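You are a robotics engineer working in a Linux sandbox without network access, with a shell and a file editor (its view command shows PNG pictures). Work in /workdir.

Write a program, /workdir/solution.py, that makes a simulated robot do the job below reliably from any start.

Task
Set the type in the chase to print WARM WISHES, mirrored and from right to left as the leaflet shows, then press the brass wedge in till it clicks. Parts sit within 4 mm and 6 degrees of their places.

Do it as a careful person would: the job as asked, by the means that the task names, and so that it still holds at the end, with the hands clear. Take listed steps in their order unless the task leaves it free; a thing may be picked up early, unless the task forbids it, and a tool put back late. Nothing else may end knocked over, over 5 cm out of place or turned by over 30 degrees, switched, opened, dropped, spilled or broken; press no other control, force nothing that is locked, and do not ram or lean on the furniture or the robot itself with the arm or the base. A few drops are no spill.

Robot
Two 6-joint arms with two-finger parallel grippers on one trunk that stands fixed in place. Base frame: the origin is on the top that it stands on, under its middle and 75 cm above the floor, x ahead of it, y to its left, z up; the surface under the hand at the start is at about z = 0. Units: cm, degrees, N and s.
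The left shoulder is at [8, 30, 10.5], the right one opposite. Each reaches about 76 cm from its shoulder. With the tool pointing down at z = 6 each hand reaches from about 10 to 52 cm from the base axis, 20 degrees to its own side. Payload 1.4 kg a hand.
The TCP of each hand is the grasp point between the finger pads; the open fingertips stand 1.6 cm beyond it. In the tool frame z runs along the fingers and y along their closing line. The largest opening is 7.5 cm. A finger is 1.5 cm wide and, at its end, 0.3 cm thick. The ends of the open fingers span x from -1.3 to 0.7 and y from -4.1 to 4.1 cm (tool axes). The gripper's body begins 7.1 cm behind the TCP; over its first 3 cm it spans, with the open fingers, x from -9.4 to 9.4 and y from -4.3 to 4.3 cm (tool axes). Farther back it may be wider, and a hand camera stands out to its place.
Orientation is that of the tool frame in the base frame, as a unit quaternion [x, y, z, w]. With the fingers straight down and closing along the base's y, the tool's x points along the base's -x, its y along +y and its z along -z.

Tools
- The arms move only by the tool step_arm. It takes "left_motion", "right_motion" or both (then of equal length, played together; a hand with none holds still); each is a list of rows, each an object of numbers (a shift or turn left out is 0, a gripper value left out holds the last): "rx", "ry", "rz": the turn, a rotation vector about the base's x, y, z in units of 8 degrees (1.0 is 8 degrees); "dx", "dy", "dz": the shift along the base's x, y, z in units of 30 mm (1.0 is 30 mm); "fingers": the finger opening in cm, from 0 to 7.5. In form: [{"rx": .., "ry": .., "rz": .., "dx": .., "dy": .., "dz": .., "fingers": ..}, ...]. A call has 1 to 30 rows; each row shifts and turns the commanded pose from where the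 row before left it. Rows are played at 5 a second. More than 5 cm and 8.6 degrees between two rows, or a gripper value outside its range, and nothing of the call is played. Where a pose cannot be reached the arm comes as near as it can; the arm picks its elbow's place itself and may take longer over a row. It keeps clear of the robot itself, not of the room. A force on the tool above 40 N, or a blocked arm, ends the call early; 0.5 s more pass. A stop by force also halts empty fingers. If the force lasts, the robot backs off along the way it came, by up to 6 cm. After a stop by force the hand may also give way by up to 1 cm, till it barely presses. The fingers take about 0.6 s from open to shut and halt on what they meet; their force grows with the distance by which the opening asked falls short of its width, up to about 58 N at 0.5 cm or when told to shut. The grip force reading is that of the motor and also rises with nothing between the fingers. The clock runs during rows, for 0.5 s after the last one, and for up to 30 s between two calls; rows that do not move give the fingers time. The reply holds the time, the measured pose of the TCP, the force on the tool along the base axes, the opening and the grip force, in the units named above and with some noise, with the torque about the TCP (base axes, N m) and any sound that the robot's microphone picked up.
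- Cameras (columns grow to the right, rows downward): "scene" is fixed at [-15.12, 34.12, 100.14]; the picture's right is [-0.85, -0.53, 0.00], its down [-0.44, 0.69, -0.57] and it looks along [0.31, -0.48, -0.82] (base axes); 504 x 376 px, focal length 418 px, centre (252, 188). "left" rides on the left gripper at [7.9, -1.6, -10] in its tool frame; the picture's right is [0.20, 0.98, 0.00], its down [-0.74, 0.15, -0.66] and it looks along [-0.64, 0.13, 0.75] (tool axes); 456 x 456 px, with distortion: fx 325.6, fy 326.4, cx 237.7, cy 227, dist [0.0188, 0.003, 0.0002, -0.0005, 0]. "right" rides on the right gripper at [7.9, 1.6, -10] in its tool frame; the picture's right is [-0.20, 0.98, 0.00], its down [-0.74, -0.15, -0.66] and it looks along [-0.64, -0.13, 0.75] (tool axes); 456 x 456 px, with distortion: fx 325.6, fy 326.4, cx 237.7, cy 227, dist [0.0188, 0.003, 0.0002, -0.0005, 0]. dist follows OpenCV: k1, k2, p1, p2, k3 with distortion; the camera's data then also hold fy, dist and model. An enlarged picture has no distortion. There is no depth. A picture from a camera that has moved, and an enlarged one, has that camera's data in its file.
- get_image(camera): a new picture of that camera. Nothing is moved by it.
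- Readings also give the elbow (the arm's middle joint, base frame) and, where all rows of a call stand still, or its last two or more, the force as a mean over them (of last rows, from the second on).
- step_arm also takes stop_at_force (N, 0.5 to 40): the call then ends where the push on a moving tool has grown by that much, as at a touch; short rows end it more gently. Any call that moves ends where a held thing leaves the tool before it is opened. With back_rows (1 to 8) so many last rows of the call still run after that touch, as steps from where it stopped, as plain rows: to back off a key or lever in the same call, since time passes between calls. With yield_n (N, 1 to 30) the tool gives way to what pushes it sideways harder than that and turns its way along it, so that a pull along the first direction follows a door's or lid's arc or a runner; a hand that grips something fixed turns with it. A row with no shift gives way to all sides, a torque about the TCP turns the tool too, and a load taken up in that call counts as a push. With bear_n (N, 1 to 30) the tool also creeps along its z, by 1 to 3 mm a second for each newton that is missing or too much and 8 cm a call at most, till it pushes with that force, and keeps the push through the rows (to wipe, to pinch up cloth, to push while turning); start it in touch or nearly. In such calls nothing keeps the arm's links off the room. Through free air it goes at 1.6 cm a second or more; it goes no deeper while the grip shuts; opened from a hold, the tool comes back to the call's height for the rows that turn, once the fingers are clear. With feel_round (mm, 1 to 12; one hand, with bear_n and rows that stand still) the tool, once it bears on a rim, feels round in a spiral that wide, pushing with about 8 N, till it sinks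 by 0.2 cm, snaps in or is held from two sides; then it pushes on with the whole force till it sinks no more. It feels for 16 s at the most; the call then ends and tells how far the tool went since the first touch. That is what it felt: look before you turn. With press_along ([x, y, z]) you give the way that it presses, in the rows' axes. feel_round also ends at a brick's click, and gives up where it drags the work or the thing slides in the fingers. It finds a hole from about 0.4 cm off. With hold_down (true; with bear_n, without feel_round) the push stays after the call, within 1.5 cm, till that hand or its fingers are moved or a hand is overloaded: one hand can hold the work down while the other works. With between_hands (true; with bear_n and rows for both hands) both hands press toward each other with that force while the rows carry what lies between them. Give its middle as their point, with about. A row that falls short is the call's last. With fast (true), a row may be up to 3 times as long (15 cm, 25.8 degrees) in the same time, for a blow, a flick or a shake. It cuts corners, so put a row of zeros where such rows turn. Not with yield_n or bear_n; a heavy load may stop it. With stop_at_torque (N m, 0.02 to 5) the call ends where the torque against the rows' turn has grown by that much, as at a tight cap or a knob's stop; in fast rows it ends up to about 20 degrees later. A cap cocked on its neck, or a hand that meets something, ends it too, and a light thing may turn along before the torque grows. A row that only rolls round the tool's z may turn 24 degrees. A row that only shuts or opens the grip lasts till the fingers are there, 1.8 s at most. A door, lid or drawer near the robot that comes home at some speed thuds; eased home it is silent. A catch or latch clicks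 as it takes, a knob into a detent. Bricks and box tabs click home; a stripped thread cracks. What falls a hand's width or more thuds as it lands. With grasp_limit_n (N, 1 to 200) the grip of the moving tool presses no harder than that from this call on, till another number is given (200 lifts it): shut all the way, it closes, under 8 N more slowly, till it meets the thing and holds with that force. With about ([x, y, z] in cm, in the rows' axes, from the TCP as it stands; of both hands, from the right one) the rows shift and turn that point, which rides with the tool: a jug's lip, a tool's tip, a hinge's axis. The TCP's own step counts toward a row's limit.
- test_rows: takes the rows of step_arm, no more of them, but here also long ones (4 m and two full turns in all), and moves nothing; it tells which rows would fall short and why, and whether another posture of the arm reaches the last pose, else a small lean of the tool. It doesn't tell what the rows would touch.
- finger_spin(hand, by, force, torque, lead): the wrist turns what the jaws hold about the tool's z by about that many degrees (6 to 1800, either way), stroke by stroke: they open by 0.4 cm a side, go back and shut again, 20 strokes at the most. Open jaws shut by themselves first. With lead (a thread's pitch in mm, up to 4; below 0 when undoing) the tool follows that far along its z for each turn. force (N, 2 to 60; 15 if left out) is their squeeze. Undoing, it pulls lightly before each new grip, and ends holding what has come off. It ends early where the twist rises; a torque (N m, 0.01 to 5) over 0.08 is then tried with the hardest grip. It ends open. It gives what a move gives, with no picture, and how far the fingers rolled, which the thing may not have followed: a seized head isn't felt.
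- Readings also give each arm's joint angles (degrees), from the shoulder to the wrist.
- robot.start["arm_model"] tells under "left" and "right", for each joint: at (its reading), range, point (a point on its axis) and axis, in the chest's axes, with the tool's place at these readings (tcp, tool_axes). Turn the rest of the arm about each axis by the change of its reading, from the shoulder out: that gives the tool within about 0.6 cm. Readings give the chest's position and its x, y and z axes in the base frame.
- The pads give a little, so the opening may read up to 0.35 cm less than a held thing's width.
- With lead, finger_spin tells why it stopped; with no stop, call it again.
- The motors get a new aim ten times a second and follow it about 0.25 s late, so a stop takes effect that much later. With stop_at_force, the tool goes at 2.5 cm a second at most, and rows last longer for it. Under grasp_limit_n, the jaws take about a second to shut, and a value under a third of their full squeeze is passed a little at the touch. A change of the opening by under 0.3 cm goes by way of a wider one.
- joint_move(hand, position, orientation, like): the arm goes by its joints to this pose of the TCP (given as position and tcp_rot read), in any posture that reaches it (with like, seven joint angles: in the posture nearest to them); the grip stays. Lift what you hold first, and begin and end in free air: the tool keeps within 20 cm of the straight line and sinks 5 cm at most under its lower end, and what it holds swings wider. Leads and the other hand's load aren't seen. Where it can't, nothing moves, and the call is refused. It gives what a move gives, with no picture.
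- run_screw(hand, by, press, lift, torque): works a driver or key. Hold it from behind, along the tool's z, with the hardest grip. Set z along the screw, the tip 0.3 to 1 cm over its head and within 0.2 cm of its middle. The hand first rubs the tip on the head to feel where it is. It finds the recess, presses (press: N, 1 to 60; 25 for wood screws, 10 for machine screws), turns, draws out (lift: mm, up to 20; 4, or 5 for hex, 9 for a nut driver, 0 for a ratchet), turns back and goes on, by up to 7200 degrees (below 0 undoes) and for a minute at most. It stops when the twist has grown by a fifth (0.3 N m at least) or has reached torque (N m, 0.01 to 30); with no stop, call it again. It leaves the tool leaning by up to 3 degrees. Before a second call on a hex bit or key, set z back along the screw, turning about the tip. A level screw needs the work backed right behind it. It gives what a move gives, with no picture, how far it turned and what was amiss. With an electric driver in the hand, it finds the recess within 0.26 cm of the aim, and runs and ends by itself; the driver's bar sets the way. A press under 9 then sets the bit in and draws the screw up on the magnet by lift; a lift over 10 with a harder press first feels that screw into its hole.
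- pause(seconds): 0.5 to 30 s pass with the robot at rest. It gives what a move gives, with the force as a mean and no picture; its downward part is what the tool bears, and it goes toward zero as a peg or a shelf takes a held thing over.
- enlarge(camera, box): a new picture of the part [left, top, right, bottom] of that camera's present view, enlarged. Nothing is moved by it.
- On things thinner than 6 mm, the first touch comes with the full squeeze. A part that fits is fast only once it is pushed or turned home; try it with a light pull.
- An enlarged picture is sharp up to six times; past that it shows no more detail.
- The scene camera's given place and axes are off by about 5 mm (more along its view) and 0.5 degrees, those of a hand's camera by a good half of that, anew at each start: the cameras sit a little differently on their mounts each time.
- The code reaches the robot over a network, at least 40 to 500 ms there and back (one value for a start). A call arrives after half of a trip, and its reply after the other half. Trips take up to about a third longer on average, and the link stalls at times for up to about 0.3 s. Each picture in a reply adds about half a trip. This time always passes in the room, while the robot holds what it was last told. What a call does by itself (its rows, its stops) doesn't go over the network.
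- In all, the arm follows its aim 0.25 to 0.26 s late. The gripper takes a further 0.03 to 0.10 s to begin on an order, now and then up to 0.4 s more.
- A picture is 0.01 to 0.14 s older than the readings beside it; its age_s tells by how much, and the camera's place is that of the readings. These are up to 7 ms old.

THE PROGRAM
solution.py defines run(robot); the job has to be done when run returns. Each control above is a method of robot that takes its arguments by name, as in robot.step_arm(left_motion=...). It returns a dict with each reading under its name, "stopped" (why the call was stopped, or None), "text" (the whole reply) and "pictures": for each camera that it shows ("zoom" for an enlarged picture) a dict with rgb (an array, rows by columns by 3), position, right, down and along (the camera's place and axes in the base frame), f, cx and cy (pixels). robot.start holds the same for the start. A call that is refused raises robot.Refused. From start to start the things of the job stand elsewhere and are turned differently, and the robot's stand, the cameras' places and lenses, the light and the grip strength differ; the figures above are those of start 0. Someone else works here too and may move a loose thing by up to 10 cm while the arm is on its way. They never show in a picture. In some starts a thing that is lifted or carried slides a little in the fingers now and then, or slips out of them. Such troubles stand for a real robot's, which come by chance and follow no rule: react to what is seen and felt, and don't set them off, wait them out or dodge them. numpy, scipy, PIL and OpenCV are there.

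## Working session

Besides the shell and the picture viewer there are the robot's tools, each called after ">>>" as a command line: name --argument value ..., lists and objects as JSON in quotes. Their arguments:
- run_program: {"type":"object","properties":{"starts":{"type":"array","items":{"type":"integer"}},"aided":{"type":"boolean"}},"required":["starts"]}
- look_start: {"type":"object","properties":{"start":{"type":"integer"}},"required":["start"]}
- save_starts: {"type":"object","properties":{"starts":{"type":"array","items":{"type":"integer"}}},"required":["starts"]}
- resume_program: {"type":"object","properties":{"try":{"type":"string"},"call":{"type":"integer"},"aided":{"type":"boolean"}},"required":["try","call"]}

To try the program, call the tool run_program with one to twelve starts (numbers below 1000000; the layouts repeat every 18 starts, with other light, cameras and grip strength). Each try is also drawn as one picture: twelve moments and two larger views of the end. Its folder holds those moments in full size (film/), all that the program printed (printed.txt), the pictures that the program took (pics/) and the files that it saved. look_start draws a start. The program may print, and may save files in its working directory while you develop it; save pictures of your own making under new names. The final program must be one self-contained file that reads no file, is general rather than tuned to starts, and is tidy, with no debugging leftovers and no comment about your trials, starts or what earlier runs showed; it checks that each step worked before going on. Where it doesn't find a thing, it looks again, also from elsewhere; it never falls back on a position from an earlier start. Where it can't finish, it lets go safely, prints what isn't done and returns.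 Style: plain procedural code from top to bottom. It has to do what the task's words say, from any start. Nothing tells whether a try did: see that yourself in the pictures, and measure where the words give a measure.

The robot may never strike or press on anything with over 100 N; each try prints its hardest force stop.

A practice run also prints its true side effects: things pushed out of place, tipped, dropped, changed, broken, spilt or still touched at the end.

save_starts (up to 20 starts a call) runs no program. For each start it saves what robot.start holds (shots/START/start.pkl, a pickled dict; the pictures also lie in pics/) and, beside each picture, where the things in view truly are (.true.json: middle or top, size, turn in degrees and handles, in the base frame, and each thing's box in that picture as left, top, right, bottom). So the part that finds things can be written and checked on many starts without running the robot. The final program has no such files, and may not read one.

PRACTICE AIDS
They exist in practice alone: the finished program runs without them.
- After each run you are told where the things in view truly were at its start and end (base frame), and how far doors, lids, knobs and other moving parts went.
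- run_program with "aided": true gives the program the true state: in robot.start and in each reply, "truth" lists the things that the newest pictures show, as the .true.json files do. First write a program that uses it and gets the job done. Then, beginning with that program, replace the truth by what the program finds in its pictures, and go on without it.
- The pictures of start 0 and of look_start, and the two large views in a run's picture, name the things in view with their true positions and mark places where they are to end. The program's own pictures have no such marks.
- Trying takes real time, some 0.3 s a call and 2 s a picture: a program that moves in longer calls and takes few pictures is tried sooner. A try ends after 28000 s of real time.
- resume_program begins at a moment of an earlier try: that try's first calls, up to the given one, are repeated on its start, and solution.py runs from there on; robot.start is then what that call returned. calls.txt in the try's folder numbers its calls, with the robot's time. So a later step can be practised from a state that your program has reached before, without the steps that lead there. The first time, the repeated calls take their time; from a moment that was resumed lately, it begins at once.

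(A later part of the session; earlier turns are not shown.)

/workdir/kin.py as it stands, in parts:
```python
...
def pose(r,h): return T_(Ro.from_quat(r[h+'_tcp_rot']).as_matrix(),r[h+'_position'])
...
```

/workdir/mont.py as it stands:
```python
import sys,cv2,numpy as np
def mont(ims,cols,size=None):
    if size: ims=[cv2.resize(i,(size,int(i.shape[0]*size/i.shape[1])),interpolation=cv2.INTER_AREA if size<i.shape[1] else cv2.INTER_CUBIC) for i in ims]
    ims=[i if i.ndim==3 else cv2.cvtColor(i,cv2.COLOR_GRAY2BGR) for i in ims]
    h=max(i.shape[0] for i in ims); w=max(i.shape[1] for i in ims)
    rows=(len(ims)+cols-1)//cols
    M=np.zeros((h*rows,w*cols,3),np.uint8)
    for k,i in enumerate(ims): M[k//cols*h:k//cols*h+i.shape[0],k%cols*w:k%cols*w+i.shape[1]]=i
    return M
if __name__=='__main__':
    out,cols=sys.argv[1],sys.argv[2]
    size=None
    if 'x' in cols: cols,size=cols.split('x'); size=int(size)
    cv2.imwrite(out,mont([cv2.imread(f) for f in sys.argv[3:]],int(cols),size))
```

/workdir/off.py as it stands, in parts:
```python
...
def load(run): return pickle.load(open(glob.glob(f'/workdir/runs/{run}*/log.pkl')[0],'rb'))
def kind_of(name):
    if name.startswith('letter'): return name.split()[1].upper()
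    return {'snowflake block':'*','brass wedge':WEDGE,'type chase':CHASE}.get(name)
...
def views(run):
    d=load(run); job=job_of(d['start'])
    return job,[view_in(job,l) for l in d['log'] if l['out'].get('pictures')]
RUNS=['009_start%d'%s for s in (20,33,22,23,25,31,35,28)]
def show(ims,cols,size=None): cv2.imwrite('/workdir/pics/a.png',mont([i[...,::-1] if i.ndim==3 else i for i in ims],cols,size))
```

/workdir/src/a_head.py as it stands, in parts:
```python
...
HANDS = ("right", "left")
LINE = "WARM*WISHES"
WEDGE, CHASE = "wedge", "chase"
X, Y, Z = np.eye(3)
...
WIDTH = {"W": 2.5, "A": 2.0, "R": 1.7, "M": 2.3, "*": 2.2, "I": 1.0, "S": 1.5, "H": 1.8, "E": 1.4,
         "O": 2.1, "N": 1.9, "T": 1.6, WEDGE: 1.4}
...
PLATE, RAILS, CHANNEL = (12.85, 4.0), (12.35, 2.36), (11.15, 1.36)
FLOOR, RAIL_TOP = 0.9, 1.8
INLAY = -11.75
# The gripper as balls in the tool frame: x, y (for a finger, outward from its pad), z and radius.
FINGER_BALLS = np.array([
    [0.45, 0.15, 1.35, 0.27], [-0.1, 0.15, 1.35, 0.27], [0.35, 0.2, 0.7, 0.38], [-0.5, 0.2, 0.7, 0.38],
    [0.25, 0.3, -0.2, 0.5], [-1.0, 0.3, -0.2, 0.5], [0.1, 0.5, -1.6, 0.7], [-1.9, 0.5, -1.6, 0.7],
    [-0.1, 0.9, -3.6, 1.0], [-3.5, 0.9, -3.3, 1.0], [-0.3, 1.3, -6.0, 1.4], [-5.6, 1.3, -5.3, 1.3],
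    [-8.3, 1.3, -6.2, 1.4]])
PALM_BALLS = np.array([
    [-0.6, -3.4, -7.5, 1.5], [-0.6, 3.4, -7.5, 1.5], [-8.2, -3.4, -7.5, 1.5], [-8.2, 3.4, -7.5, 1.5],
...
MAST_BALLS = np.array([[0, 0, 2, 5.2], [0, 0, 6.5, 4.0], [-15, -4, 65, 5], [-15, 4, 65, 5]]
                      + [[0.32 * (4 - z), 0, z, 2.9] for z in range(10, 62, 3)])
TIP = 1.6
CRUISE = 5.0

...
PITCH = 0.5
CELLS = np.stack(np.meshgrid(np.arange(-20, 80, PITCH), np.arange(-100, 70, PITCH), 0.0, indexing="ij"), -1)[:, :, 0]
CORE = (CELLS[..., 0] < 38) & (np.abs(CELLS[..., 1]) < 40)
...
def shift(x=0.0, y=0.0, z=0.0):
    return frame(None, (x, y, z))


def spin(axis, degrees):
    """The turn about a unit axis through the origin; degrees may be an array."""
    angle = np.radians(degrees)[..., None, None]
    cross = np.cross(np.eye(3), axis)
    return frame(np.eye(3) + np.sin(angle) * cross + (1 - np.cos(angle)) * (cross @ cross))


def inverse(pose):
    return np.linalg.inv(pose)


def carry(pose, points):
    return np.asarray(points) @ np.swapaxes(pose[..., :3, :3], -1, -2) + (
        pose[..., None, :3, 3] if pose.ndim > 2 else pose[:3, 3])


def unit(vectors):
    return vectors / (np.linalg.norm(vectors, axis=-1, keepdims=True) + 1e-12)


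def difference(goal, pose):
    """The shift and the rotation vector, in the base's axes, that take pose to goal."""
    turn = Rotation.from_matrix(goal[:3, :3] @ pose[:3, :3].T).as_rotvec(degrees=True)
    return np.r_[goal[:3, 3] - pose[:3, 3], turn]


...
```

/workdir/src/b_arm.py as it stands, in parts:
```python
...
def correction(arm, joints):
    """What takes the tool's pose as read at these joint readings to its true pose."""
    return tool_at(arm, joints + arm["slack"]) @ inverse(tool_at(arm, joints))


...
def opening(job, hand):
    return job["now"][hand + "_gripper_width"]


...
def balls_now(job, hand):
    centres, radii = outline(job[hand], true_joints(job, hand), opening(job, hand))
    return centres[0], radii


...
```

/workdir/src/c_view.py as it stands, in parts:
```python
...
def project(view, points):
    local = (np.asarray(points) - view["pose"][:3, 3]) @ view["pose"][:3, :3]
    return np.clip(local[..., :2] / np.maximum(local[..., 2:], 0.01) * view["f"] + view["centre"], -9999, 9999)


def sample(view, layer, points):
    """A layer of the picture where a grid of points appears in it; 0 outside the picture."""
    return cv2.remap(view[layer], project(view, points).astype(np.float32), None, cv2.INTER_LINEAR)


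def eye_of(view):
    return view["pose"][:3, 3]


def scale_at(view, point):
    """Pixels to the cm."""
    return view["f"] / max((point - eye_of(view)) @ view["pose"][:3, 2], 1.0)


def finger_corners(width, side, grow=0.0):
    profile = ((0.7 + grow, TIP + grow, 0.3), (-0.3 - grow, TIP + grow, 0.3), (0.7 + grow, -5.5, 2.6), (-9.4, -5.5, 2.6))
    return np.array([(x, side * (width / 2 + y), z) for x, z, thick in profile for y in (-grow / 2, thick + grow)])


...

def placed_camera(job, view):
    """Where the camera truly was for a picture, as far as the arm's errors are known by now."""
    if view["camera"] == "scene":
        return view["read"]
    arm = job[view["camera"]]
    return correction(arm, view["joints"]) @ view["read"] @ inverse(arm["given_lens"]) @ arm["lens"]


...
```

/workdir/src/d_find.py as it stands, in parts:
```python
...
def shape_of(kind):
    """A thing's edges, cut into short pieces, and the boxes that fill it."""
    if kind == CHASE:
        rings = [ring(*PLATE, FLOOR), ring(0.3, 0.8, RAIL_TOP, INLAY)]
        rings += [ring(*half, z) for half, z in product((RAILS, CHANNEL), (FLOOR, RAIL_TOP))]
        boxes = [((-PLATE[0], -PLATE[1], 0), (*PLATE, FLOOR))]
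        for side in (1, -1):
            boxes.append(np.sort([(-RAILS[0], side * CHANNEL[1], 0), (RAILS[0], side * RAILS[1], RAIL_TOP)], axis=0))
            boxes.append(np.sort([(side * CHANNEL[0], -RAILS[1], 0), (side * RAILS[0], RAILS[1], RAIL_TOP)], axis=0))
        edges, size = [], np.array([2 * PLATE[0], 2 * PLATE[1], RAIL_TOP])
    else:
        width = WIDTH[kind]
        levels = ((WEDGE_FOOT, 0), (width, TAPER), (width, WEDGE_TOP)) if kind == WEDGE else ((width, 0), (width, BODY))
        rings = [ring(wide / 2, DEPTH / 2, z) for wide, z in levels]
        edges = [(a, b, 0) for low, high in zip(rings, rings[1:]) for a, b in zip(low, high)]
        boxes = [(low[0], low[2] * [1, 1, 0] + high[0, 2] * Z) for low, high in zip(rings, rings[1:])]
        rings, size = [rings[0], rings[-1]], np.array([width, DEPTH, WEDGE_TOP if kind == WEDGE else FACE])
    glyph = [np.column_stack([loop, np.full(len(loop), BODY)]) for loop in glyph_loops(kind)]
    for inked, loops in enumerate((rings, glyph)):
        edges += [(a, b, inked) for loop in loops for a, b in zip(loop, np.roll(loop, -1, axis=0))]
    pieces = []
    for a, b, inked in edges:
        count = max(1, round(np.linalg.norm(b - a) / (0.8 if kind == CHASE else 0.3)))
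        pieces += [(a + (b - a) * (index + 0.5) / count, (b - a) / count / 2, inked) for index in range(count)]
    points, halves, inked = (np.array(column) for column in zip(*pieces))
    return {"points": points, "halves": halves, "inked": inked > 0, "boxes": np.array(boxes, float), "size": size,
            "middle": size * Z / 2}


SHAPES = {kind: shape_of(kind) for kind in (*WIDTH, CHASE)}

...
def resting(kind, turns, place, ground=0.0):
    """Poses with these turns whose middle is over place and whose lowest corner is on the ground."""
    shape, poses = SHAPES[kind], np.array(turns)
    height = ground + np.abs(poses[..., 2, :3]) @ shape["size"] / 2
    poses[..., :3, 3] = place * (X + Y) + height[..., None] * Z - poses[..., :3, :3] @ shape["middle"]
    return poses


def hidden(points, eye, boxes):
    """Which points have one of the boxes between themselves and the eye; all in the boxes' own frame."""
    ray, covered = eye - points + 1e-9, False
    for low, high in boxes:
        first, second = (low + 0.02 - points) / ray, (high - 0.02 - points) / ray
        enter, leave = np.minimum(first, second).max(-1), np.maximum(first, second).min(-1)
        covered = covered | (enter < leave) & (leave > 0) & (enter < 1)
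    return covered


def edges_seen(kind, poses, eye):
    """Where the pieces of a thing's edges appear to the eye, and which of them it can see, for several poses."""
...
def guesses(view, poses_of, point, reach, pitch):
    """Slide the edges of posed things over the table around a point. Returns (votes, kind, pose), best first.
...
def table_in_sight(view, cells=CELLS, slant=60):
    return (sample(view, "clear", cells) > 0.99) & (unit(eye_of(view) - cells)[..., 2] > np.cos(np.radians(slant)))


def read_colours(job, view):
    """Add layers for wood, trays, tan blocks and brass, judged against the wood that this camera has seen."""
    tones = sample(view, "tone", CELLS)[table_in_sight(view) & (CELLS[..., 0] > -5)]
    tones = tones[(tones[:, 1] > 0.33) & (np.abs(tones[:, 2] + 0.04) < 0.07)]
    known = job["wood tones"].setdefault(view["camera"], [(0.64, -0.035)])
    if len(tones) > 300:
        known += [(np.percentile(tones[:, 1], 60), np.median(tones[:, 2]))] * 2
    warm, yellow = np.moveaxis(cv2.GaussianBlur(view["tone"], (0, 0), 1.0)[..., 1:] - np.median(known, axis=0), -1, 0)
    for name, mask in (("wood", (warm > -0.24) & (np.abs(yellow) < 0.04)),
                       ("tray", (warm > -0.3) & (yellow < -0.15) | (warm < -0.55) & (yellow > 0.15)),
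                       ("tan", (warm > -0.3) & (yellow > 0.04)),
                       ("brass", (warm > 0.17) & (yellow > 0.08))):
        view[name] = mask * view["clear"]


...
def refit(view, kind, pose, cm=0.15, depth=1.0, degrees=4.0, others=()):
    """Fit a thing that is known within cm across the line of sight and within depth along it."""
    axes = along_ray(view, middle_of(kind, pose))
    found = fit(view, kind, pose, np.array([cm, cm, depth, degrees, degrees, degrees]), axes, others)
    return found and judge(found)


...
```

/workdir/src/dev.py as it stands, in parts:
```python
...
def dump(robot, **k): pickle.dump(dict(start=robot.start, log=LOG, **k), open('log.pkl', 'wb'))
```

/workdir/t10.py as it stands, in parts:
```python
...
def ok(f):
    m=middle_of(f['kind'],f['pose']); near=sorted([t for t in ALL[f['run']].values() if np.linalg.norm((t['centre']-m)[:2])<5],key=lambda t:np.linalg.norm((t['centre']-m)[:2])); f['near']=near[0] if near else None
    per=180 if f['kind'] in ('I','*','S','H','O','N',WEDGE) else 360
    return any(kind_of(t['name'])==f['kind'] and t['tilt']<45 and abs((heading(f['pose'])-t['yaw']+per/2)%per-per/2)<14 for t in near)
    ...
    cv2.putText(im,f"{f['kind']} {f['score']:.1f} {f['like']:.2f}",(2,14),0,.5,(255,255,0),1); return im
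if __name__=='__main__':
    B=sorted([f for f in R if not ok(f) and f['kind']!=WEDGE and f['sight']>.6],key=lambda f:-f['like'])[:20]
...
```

View /workdir/pics/a.png

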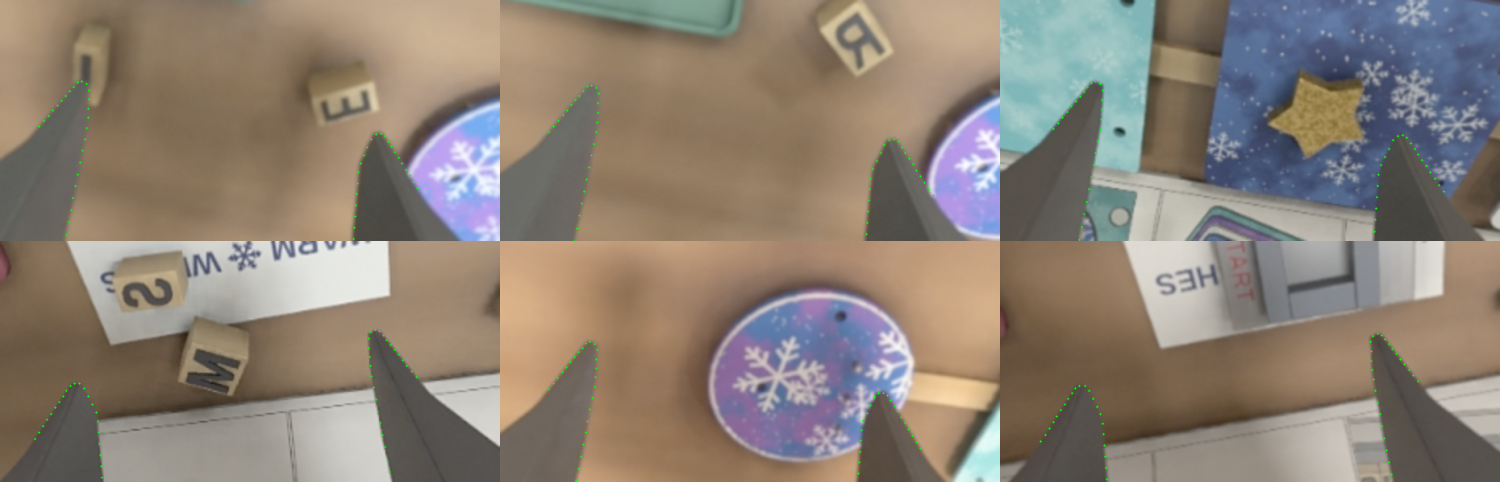

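```bash
cd /workdir && python - <<'E'
a=open('src/a_head.py').read()
i=a.index('FINGER_BALLS = '); j=a.index('PALM_BALLS = ')
a=a[:i]+'''FINGER_BALLS = np.array([
    [0.3, 0.12, 1.35, 0.25], [-0.5, 0.12, 1.35, 0.25], [0.25, 0.18, 0.7, 0.36], [-0.9, 0.18, 0.7, 0.36],
    [0.15, 0.25, -0.2, 0.48], [-1.45, 0.25, -0.2, 0.48], [0.0, 0.5, -1.6, 0.7], [-2.4, 0.5, -1.6, 0.7],
    [-0.1, 0.9, -3.6, 1.0], [-3.7, 0.9, -3.3, 1.0], [-0.3, 1.3, -6.0, 1.4], [-5.6, 1.3, -5.3, 1.3],
    [-8.3, 1.3, -6.2, 1.4]])
'''+a[j:]
a=a.replace('TIP = 1.6\nCRUISE = 5.0','''FINGER_EDGE = np.array([[-2.97, 0, -1.46], [-0.67, 0, 1.55], [0.46, 0, 1.57], [0.58, 0.22, 1.51], [0.6, 0.61, -0.77]])
TIP, WIDE_OPEN = 1.6, 7.5
CRUISE = 5.0''').replace('WEDGE, CHASE = "wedge", "chase"','WEDGE, CHASE, FINGERS = "wedge", "chase", "fingers"')
open('src/a_head.py','w').write(a)
c=open('src/c_view.py').read()
i=c.index('def finger_corners'); j=c.index('def placed_camera')
c=c[:i]+'''def finger_corners(width, side):
    profile = ((0.75, TIP + 0.15, 0.4), (-0.8, TIP + 0.15, 0.4), (0.8, -5.5, 2.6), (-9.4, -5.5, 2.6))
    return np.array([(x, side * (width / 2 + y), z) for x, z, thick in profile for y in (-0.08, thick)])


def tool_in(job, view):
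    """The true pose of the tool whose camera took a picture."""
    return view["pose"] @ inverse(job[view["camera"]]["lens"])


def clear_of_robot(job, view, fingers=(1, -1)):
    """A layer that is 0 where the robot is in the picture and 1 elsewhere."""
    clear = np.ones(view["tone"].shape[:2], np.float32)
    balls = [MAST_BALLS]
    for hand in HANDS:
        balls.append(np.column_stack(balls_now(job, hand))[:10 if hand == view["camera"] else None])
        if hand == view["camera"]:
            palm = np.array(list(product((1.2, -9.4), (-6.5, 6.5), (-6.7, -7))))
            for corners in [palm] + [finger_corners(opening(job, hand), side) for side in fingers]:
                pixels = project(view, carry(tool_in(job, view), corners))
                cv2.fillConvexPoly(clear, cv2.convexHull(pixels.astype(np.int32)), 0)
    for ball in np.vstack(balls):
        if (ball[:3] - eye_of(view)) @ view["pose"][:3, 2] > ball[3]:
            middle = project(view, ball[:3]).astype(int).tolist()
            cv2.circle(clear, middle, int(ball[3] * scale_at(view, ball[:3])), 0, -1)
    return clear


'''+c[j:]
c=c.replace('7.5','WIDE_OPEN')
open('src/c_view.py','w').write(c)
d=open('src/d_find.py').read()
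d=d.replace('''        edges, size = [], np.array([2 * PLATE[0], 2 * PLATE[1], RAIL_TOP])
    else:''','''        edges, size = [], np.array([2 * PLATE[0], 2 * PLATE[1], RAIL_TOP])
    elif kind == FINGERS:
        lines = [(FINGER_EDGE + WIDE_OPEN / 2 * Y) * [1, side, 1] for side in (1, -1)]
        edges, rings, boxes, size = [(a, b, 0) for line in lines for a, b in zip(line, line[1:])], [], [], np.zeros(3)
    else:''').replace('(*WIDTH, CHASE)','(*WIDTH, CHASE, FINGERS)').replace('ray, covered = eye - points + 1e-9, False','ray = eye - points + 1e-9\n    covered = np.zeros(ray.shape[:-1], bool)')
d=d.replace('''                       ("brass", (warm > 0.17) & (yellow > 0.08))):''','''                       ("brass", (warm > 0.17) & (yellow > 0.08)),
                       ("grey", (warm < -0.3) & (np.abs(yellow) < 0.15))):''').replace('tan blocks and brass,','tan blocks, brass and grey,')
d+='''def inlay_sign(view, pose):
    """How much warmer than the rails beside it the end bar is where the brass inlay should be."""
    spots = carry(pose, [[(INLAY, y, RAIL_TOP) for y in (-0.5, 0, 0.5, -1.8, 1.8)]])
    warm = sample(view, "tone", spots)[0, :, 1]
    return np.median(warm[:3]) - warm[3:].max() if sample(view, "clear", spots).min() > 0.99 else 0.0


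def find_chase(view, point, reach):
    """The chase within reach of a point, if this picture shows it and the inlay that marks its end."""
    poses = resting(CHASE, spin(Z, np.arange(0, 180, 2.5)), point)
    best = guesses(view, {CHASE: poses}, point * (X + Y) + 1.3 * Z, reach, 0.25)[:2]
    fits = [refit(view, CHASE, pose, 0.5, 1.0, 2.5) for _, _, pose in best]
    found = max(filter(None, fits), key=lambda item: item["score"], default=None)
    if found is None:
        return None
    signs = [inlay_sign(view, found["pose"] @ spin(Z, turn)) for turn in (0, 180)]
    found["inlay"] = max(signs) - max(0, min(signs))
    found["pose"] = found["pose"] @ spin(Z, 180 * np.argmax(signs))
    return found


def grey_spots(view):
    """The middles of the few grey patches on the table that are nearest to the chase in size."""
    sight = table_in_sight(view, slant=66) & (CELLS[..., 0] > -5)
    grey, seen = sample(view, "grey", CELLS) * sight, sight.astype(np.float32)
    around = cv2.GaussianBlur(grey, (0, 0), 9 / PITCH) / (cv2.GaussianBlur(seen, (0, 0), 9 / PITCH) + 0.01)
    stand_out = cv2.GaussianBlur(grey, (0, 0), 4 / PITCH) - around
    spots = []
    while stand_out.max() > 0.13 and len(spots) < 3:
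        spots.append(CELLS[np.unravel_index(stand_out.argmax(), CORE.shape)])
        stand_out[np.linalg.norm(CELLS - spots[-1], axis=-1) < 10] = 0
    return spots


'''
open('src/d_find.py','w').write(d)
E
cat > t16.py <<'E'
from off import *
res=[];T0=time.time()
for r in RUNS[int(sys.argv[1])::2]:
    job,V=views(r); job['wood tones']={}; t=V[0]['truth'][0]; assert kind_of(t['name'])==CHASE; T=shift(*t['centre'][:2])@spin(Z,t['yaw'])
    for v in V:
        read_colours(job,v); vis=(sample(v,'clear',carry(T,SHAPES[CHASE]['points'])[None])>.99).mean(); got=False
        for p in grey_spots(v):
            f=find_chase(v,p,9)
            if f:
                d=difference(f['pose'],T); f['ok']=np.linalg.norm(d[:2])<4.5 and abs(d[5])<10; f['flip']=np.linalg.norm(d[:2])<4.5 and abs(d[5])>170; got|=f['ok']
                res.append(dict({k:x for k,x in f.items() if k!='view'},run=r,n=v['n'],p=p,d=d,scale=scale_at(v,p),cam=v['camera']))
        if vis>.7 and not got: print('missed',r,v['n'],v['camera'],round(vis,2),round(scale_at(v,T[:3,3]),1))
    print(r,time.time()-T0,flush=True)
pickle.dump(res,open(f't16_{sys.argv[1]}.pkl','wb'))
E
export OMP_NUM_THREADS=1 OPENBLAS_NUM_THREADS=1; (python t16.py 0 > t9a.txt 2>&1 & python t16.py 1 > t9b.txt 2>&1; wait); tail -n 20 t9a.txt t9b.txt; python - <<'E'
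import pickle,numpy as np
np.set_printoptions(precision=2,suppress=True)
R=sum([pickle.load(open(f'/workdir/t16_{i}.pkl','rb')) for i in (0,1)],[])
for name,F in (('ok',[f for f in R if f['ok']]),('flip',[f for f in R if f['flip']]),('bad',[f for f in R if not f['ok'] and not f['flip']])):
    print(name,len(F))
    for k in ('score','body','sight','inlay'): print('   ',k,np.percentile([f[k] for f in F],[0,3,10,50,90,97,100]))
E
```

```text
==> t9a.txt <==
009_start20 5.961668968200684
009_start22 10.493347883224487
009_start25 16.331523895263672
009_start35 22.90735363960266

==> t9b.txt <==
009_start33 5.488386631011963
009_start23 10.776148557662964
009_start31 16.79483985900879
009_start28 21.710967302322388
ok 89
    score [ 11.93  18.83  27.59  70.29  92.4   99.85 101.45]
    body [0.6  0.72 0.77 0.84 0.91 0.94 0.94]
    sight [0.28 0.34 0.38 0.87 1.   1.   1.  ]
    inlay [0.   0.   0.   0.5  1.21 1.28 1.38]
flip 6
    score [23.65 24.16 25.34 33.04 44.39 44.61 44.71]
    body [0.78 0.79 0.79 0.83 0.87 0.88 0.88]
    sight [0.35 0.35 0.36 0.42 0.56 0.58 0.58]
    inlay [0. 0. 0. 0. 0. 0. 0.]
bad 159
    score [-49.67 -41.78 -38.03 -20.31  -4.24   2.68  22.74]
    body [0.03 0.24 0.28 0.37 0.46 0.52 0.68]
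    sight [0.09 0.25 0.4  0.78 1.   1.   1.  ]
    inlay [-0.37 -0.1  -0.01  0.    0.03  0.16  0.5 ]
```

```bash
cd /workdir && cat > t17.py <<'E'
from off import *
from scipy.optimize import least_squares
import t10
RC=sum([pickle.load(open(f'/workdir/t16_{i}.pkl','rb')) for i in (0,1)],[]); OUT={}
for r in RUNS:
    job,V=views(r); job['wood tones']={}
    for v in V[7:9]:
        f=fit({**v,'pose':job[v['camera']]['lens'],'clear':v['clear']*0+1},FINGERS,np.eye(4),np.full(6,.3)); job[v['camera']]['lens']=inverse(f['pose'])@job[v['camera']]['lens']
    tc=V[0]['truth'][0]
    for v in V[7:]:
        old=v['pose']; v['pose']=placed_camera(job,v); read_colours(job,v)
        F=[(f,f['near']) for f in t10.R if f['run']==r and f['n']==v['n'] and t10.ok(f) and f['scale']>11 and f['sight']>.9 and f['score']>6]
        F+=[(f,tc) for f in RC if f['run']==r and f['n']==v['n'] and f['ok'] and f['score']>45]
        for f,t in F:
            if t['tilt'] or kind_of(t['name'])!=f['kind']: continue
            g=refit(v,f['kind'],v['pose']@inverse(old)@f['pose'],.15,3,6); T=shift(*t['centre'][:2],t['foot_top_z'][0])@spin(Z,t['yaw'])
            if abs(difference(g['pose'],T)[5])>90: T=T@spin(Z,180)
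            OUT.setdefault((r,v['camera']),[job[v['camera']],[]])[1].append(dict(kind=f['kind'],joints=v['joints'],pose=g['pose'],true=T,scale=scale_at(v,T[:3,3]),eye=eye_of(v)))
pickle.dump(OUT,open('cal.pkl','wb'))
E
python t17.py; cat > t18.py <<'E'
from off import *
from scipy.optimize import least_squares
OUT=pickle.load(open('cal.pkl','rb')); A=[]
for (r,h),(arm,S) in OUT.items():
    def err(x):
        arm['slack']=x[:6]; return np.array([difference(correction(arm,s['joints'])@s['pose'],s['true']) for s in S])
    sd=np.array([[.2,.2,.2,.4,.4,.5] if s['kind']==CHASE else [.2,.2,.25,1.5,1.5,1] if s['scale']>25 else [.4,.4,.5,3,3,2] for s in S])
    x=least_squares(lambda x:np.r_[(err(x)/sd).ravel(),x/3],np.zeros(6),loss='soft_l1').x
    e=err(x); A+=[(s['kind']==CHASE,s['scale'],*q,(s['pose'][:3,3]-s['true'][:3,3])@unit(s['true'][:3,3]-s['eye'])*0+q[:3]@unit(s['true'][:3,3]-s['eye'])) for s,q in zip(S,e)]
    print(r[4:],h,len(S),x,'before',np.median(abs(err(x*0)),0),'after',np.median(abs(e),0))
A=np.array(A,float)
for n,m in (('chase',A[:,0]>0),('near',(A[:,0]==0)&(A[:,1]>25)),('far',(A[:,0]==0)&(A[:,1]<25))): print(n,m.sum(),'mean',A[m,2:].mean(0),'p90',np.percentile(abs(A[m,2:]),90,axis=0))
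E
python t18.py
```

```text
start20 right 15 [ 0.11 -0.1   0.29  0.71  0.75  1.36] before [0.34 0.54 0.29 0.89 0.59 1.51] after [0.14 0.36 0.34 1.35 0.55 0.55]
start20 left 3 [-0.81 -0.33  0.3  -0.25 -0.74 -0.16] before [0.05 0.4  0.46 1.3  1.04 1.34] after [0.32 0.29 0.56 1.89 1.53 0.64]
start33 right 17 [ 0.14  0.93 -0.4   0.81  2.18  2.85] before [0.25 0.77 0.39 2.2  1.37 2.3 ] after [0.13 0.28 0.2  1.08 1.06 0.69]
start33 left 10 [-0.12  0.58 -0.57  1.15  1.26  5.07] before [0.3  0.81 0.26 1.01 0.89 5.06] after [0.16 0.18 0.29 0.96 0.71 0.35]
start22 right 14 [ 0.32 -2.27  1.59 -1.75 -0.74  1.27] before [0.32 0.79 0.44 1.3  2.99 1.17] after [0.21 0.35 0.26 0.46 0.44 0.83]
start22 left 15 [ 1.56 -2.02  1.24 -2.52  0.28  0.78] before [0.61 1.6  0.76 1.52 3.02 0.75] after [0.15 0.21 0.24 0.31 0.52 0.41]
start23 right 13 [ 0.11 -1.93  1.03 -0.83 -0.21 -0.15] before [0.15 0.36 0.31 0.93 1.44 0.35] after [0.15 0.18 0.14 0.38 0.78 0.3 ]
start23 left 10 [ 2.05 -0.55  0.24 -2.11  0.22 -0.39] before [0.54 1.48 0.43 1.44 2.44 2.04] after [0.22 0.31 0.15 0.4  0.71 0.49]
start25 right 20 [-0.37  0.94 -0.51  1.34  1.49 -3.03] before [0.48 1.11 0.27 2.63 1.72 2.41] after [0.2  0.24 0.18 0.85 0.55 0.68]
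start25 left 10 [-0.29  0.27  0.25  0.51  1.83 -2.09] before [0.59 0.92 0.36 2.64 0.86 1.97] after [0.15 0.3  0.28 0.73 0.22 0.58]
start31 right 24 [ 0.33 -0.61  0.38  0.46  0.39 -0.86] before [0.35 0.2  0.17 0.72 1.   0.73] after [0.17 0.22 0.15 0.76 0.64 0.78]
start31 left 3 [ 0.95 -0.14 -1.19 -1.71 -1.8  -1.65] before [1.39 2.6  1.63 3.66 0.68 2.74] after [0.14 0.27 0.25 0.41 0.58 0.17]
start35 right 9 [ 0.43  1.77 -1.35  2.27  0.81 -1.44] before [0.72 0.36 0.22 0.96 2.94 1.71] after [0.13 0.21 0.1  0.43 0.7  0.12]
start35 left 13 [ 0.58  0.41 -0.5   1.17  1.2  -2.38] before [0.56 0.47 0.2  1.27 0.76 3.32] after [0.21 0.32 0.18 0.95 0.51 0.68]
start28 right 11 [-0.41  0.17 -0.4   0.46 -0.74 -0.13] before [0.07 0.35 0.1  0.67 0.66 1.03] after [0.16 0.24 0.16 0.42 0.91 0.88]
start28 left 12 [ 1.29 -1.24  0.47 -1.81 -1.99 -0.4 ] before [0.8  1.7  0.53 3.18 1.08 2.07] after [0.22 0.53 0.22 0.58 1.02 0.63]
chase 12 mean [-0.11  0.51  0.32  0.55  0.41 -0.19 -0.61] p90 [0.26 1.76 1.44 2.64 1.12 0.52 2.23]
near 61 mean [-0.03  0.05 -0.02  0.05  0.18  0.1   0.09] p90 [0.5  0.5  0.38 1.7  1.35 0.87 0.44]
far 126 mean [ 0.06 -0.15  0.   -0.34 -0.28  0.2   0.13] p90 [0.44 0.81 0.64 2.09 1.63 1.85 0.72]
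```

```bash
cd /workdir && cat > t19.py <<'E'
from off import *
RC=sum([pickle.load(open(f'/workdir/t16_{i}.pkl','rb')) for i in (0,1)],[]); ims=[]
def overlay(v,kind,pose,k=1,col=(0,255,0),im=None):
    if im is None: im=cv2.resize((255*(v['rgb']/255)**.7).astype(np.uint8),None,fx=k,fy=k,interpolation=cv2.INTER_CUBIC)
    P,H,s=[x[0] for x in edges_seen(kind,pose[None],eye_of(v))]
    for q in project(v,P[s]): cv2.circle(im,((q+.5)*k-.5).round().astype(int).tolist(),1,col,-1)
    return im
if __name__=='__main__':
  for r in RUNS:
    job,V=views(r); job['wood tones']={}
    for v in V[7:]:
        for f in [f for f in RC if f['run']==r and f['n']==v['n'] and f['ok'] and f['score']>45][:1]:
            read_colours(job,v); g=refit(v,CHASE,f['pose'],.15,3,6); print(r[4:],v['n'],f['d'],'%.2f %.2f %.2f'%(f['body'],f['sight'],g['body']),difference(g['pose'],f['pose']))
            ims.append(overlay(v,CHASE,g['pose']))
  show(ims[:10],5,380)
E
python t19.py
```

```text
start20 11 [ 0.22  0.88  0.47  2.52 -0.08  0.8 ] 0.87 0.88 0.87 [-0.02  0.04  0.06  0.24  0.13 -0.08]
start22 28 [-0.08  2.18 -0.93  2.46  2.09  0.64] 0.83 1.00 0.83 [-0.01 -0.01 -0.01 -0.04  0.28  0.01]
start23 11 [-0.47 -0.52  0.02 -1.29  2.31 -0.26] 0.80 0.73 0.80 [-0.    0.02 -0.   -0.11  0.24 -0.02]
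start23 22 [-0.35 -0.63  0.36 -0.22  2.37 -0.05] 0.91 0.75 0.91 [-0.04  0.01  0.07  0.    0.35 -0.  ]
start25 11 [ 0.42  1.43  0.5   1.39 -0.44 -3.51] 0.80 0.69 0.83 [-0.04 -0.    0.08  0.68  0.13  0.34]
start25 28 [-0.14 -0.6   1.1  -2.54  0.58  1.8 ] 0.87 0.96 0.87 [-0.    0.01  0.01 -0.11  0.12 -0.02]
start31 18 [ 0.04 -0.45 -0.11  0.32 -0.92 -0.74] 0.78 0.96 0.76 [-0.09  2.54  1.52  2.8  -0.14 -0.48]
start35 33 [-0.19 -0.15  0.71 -3.13  1.66  2.47] 0.89 0.55 0.88 [-0.03 -0.03  0.1  -0.49  0.4  -0.03]
```

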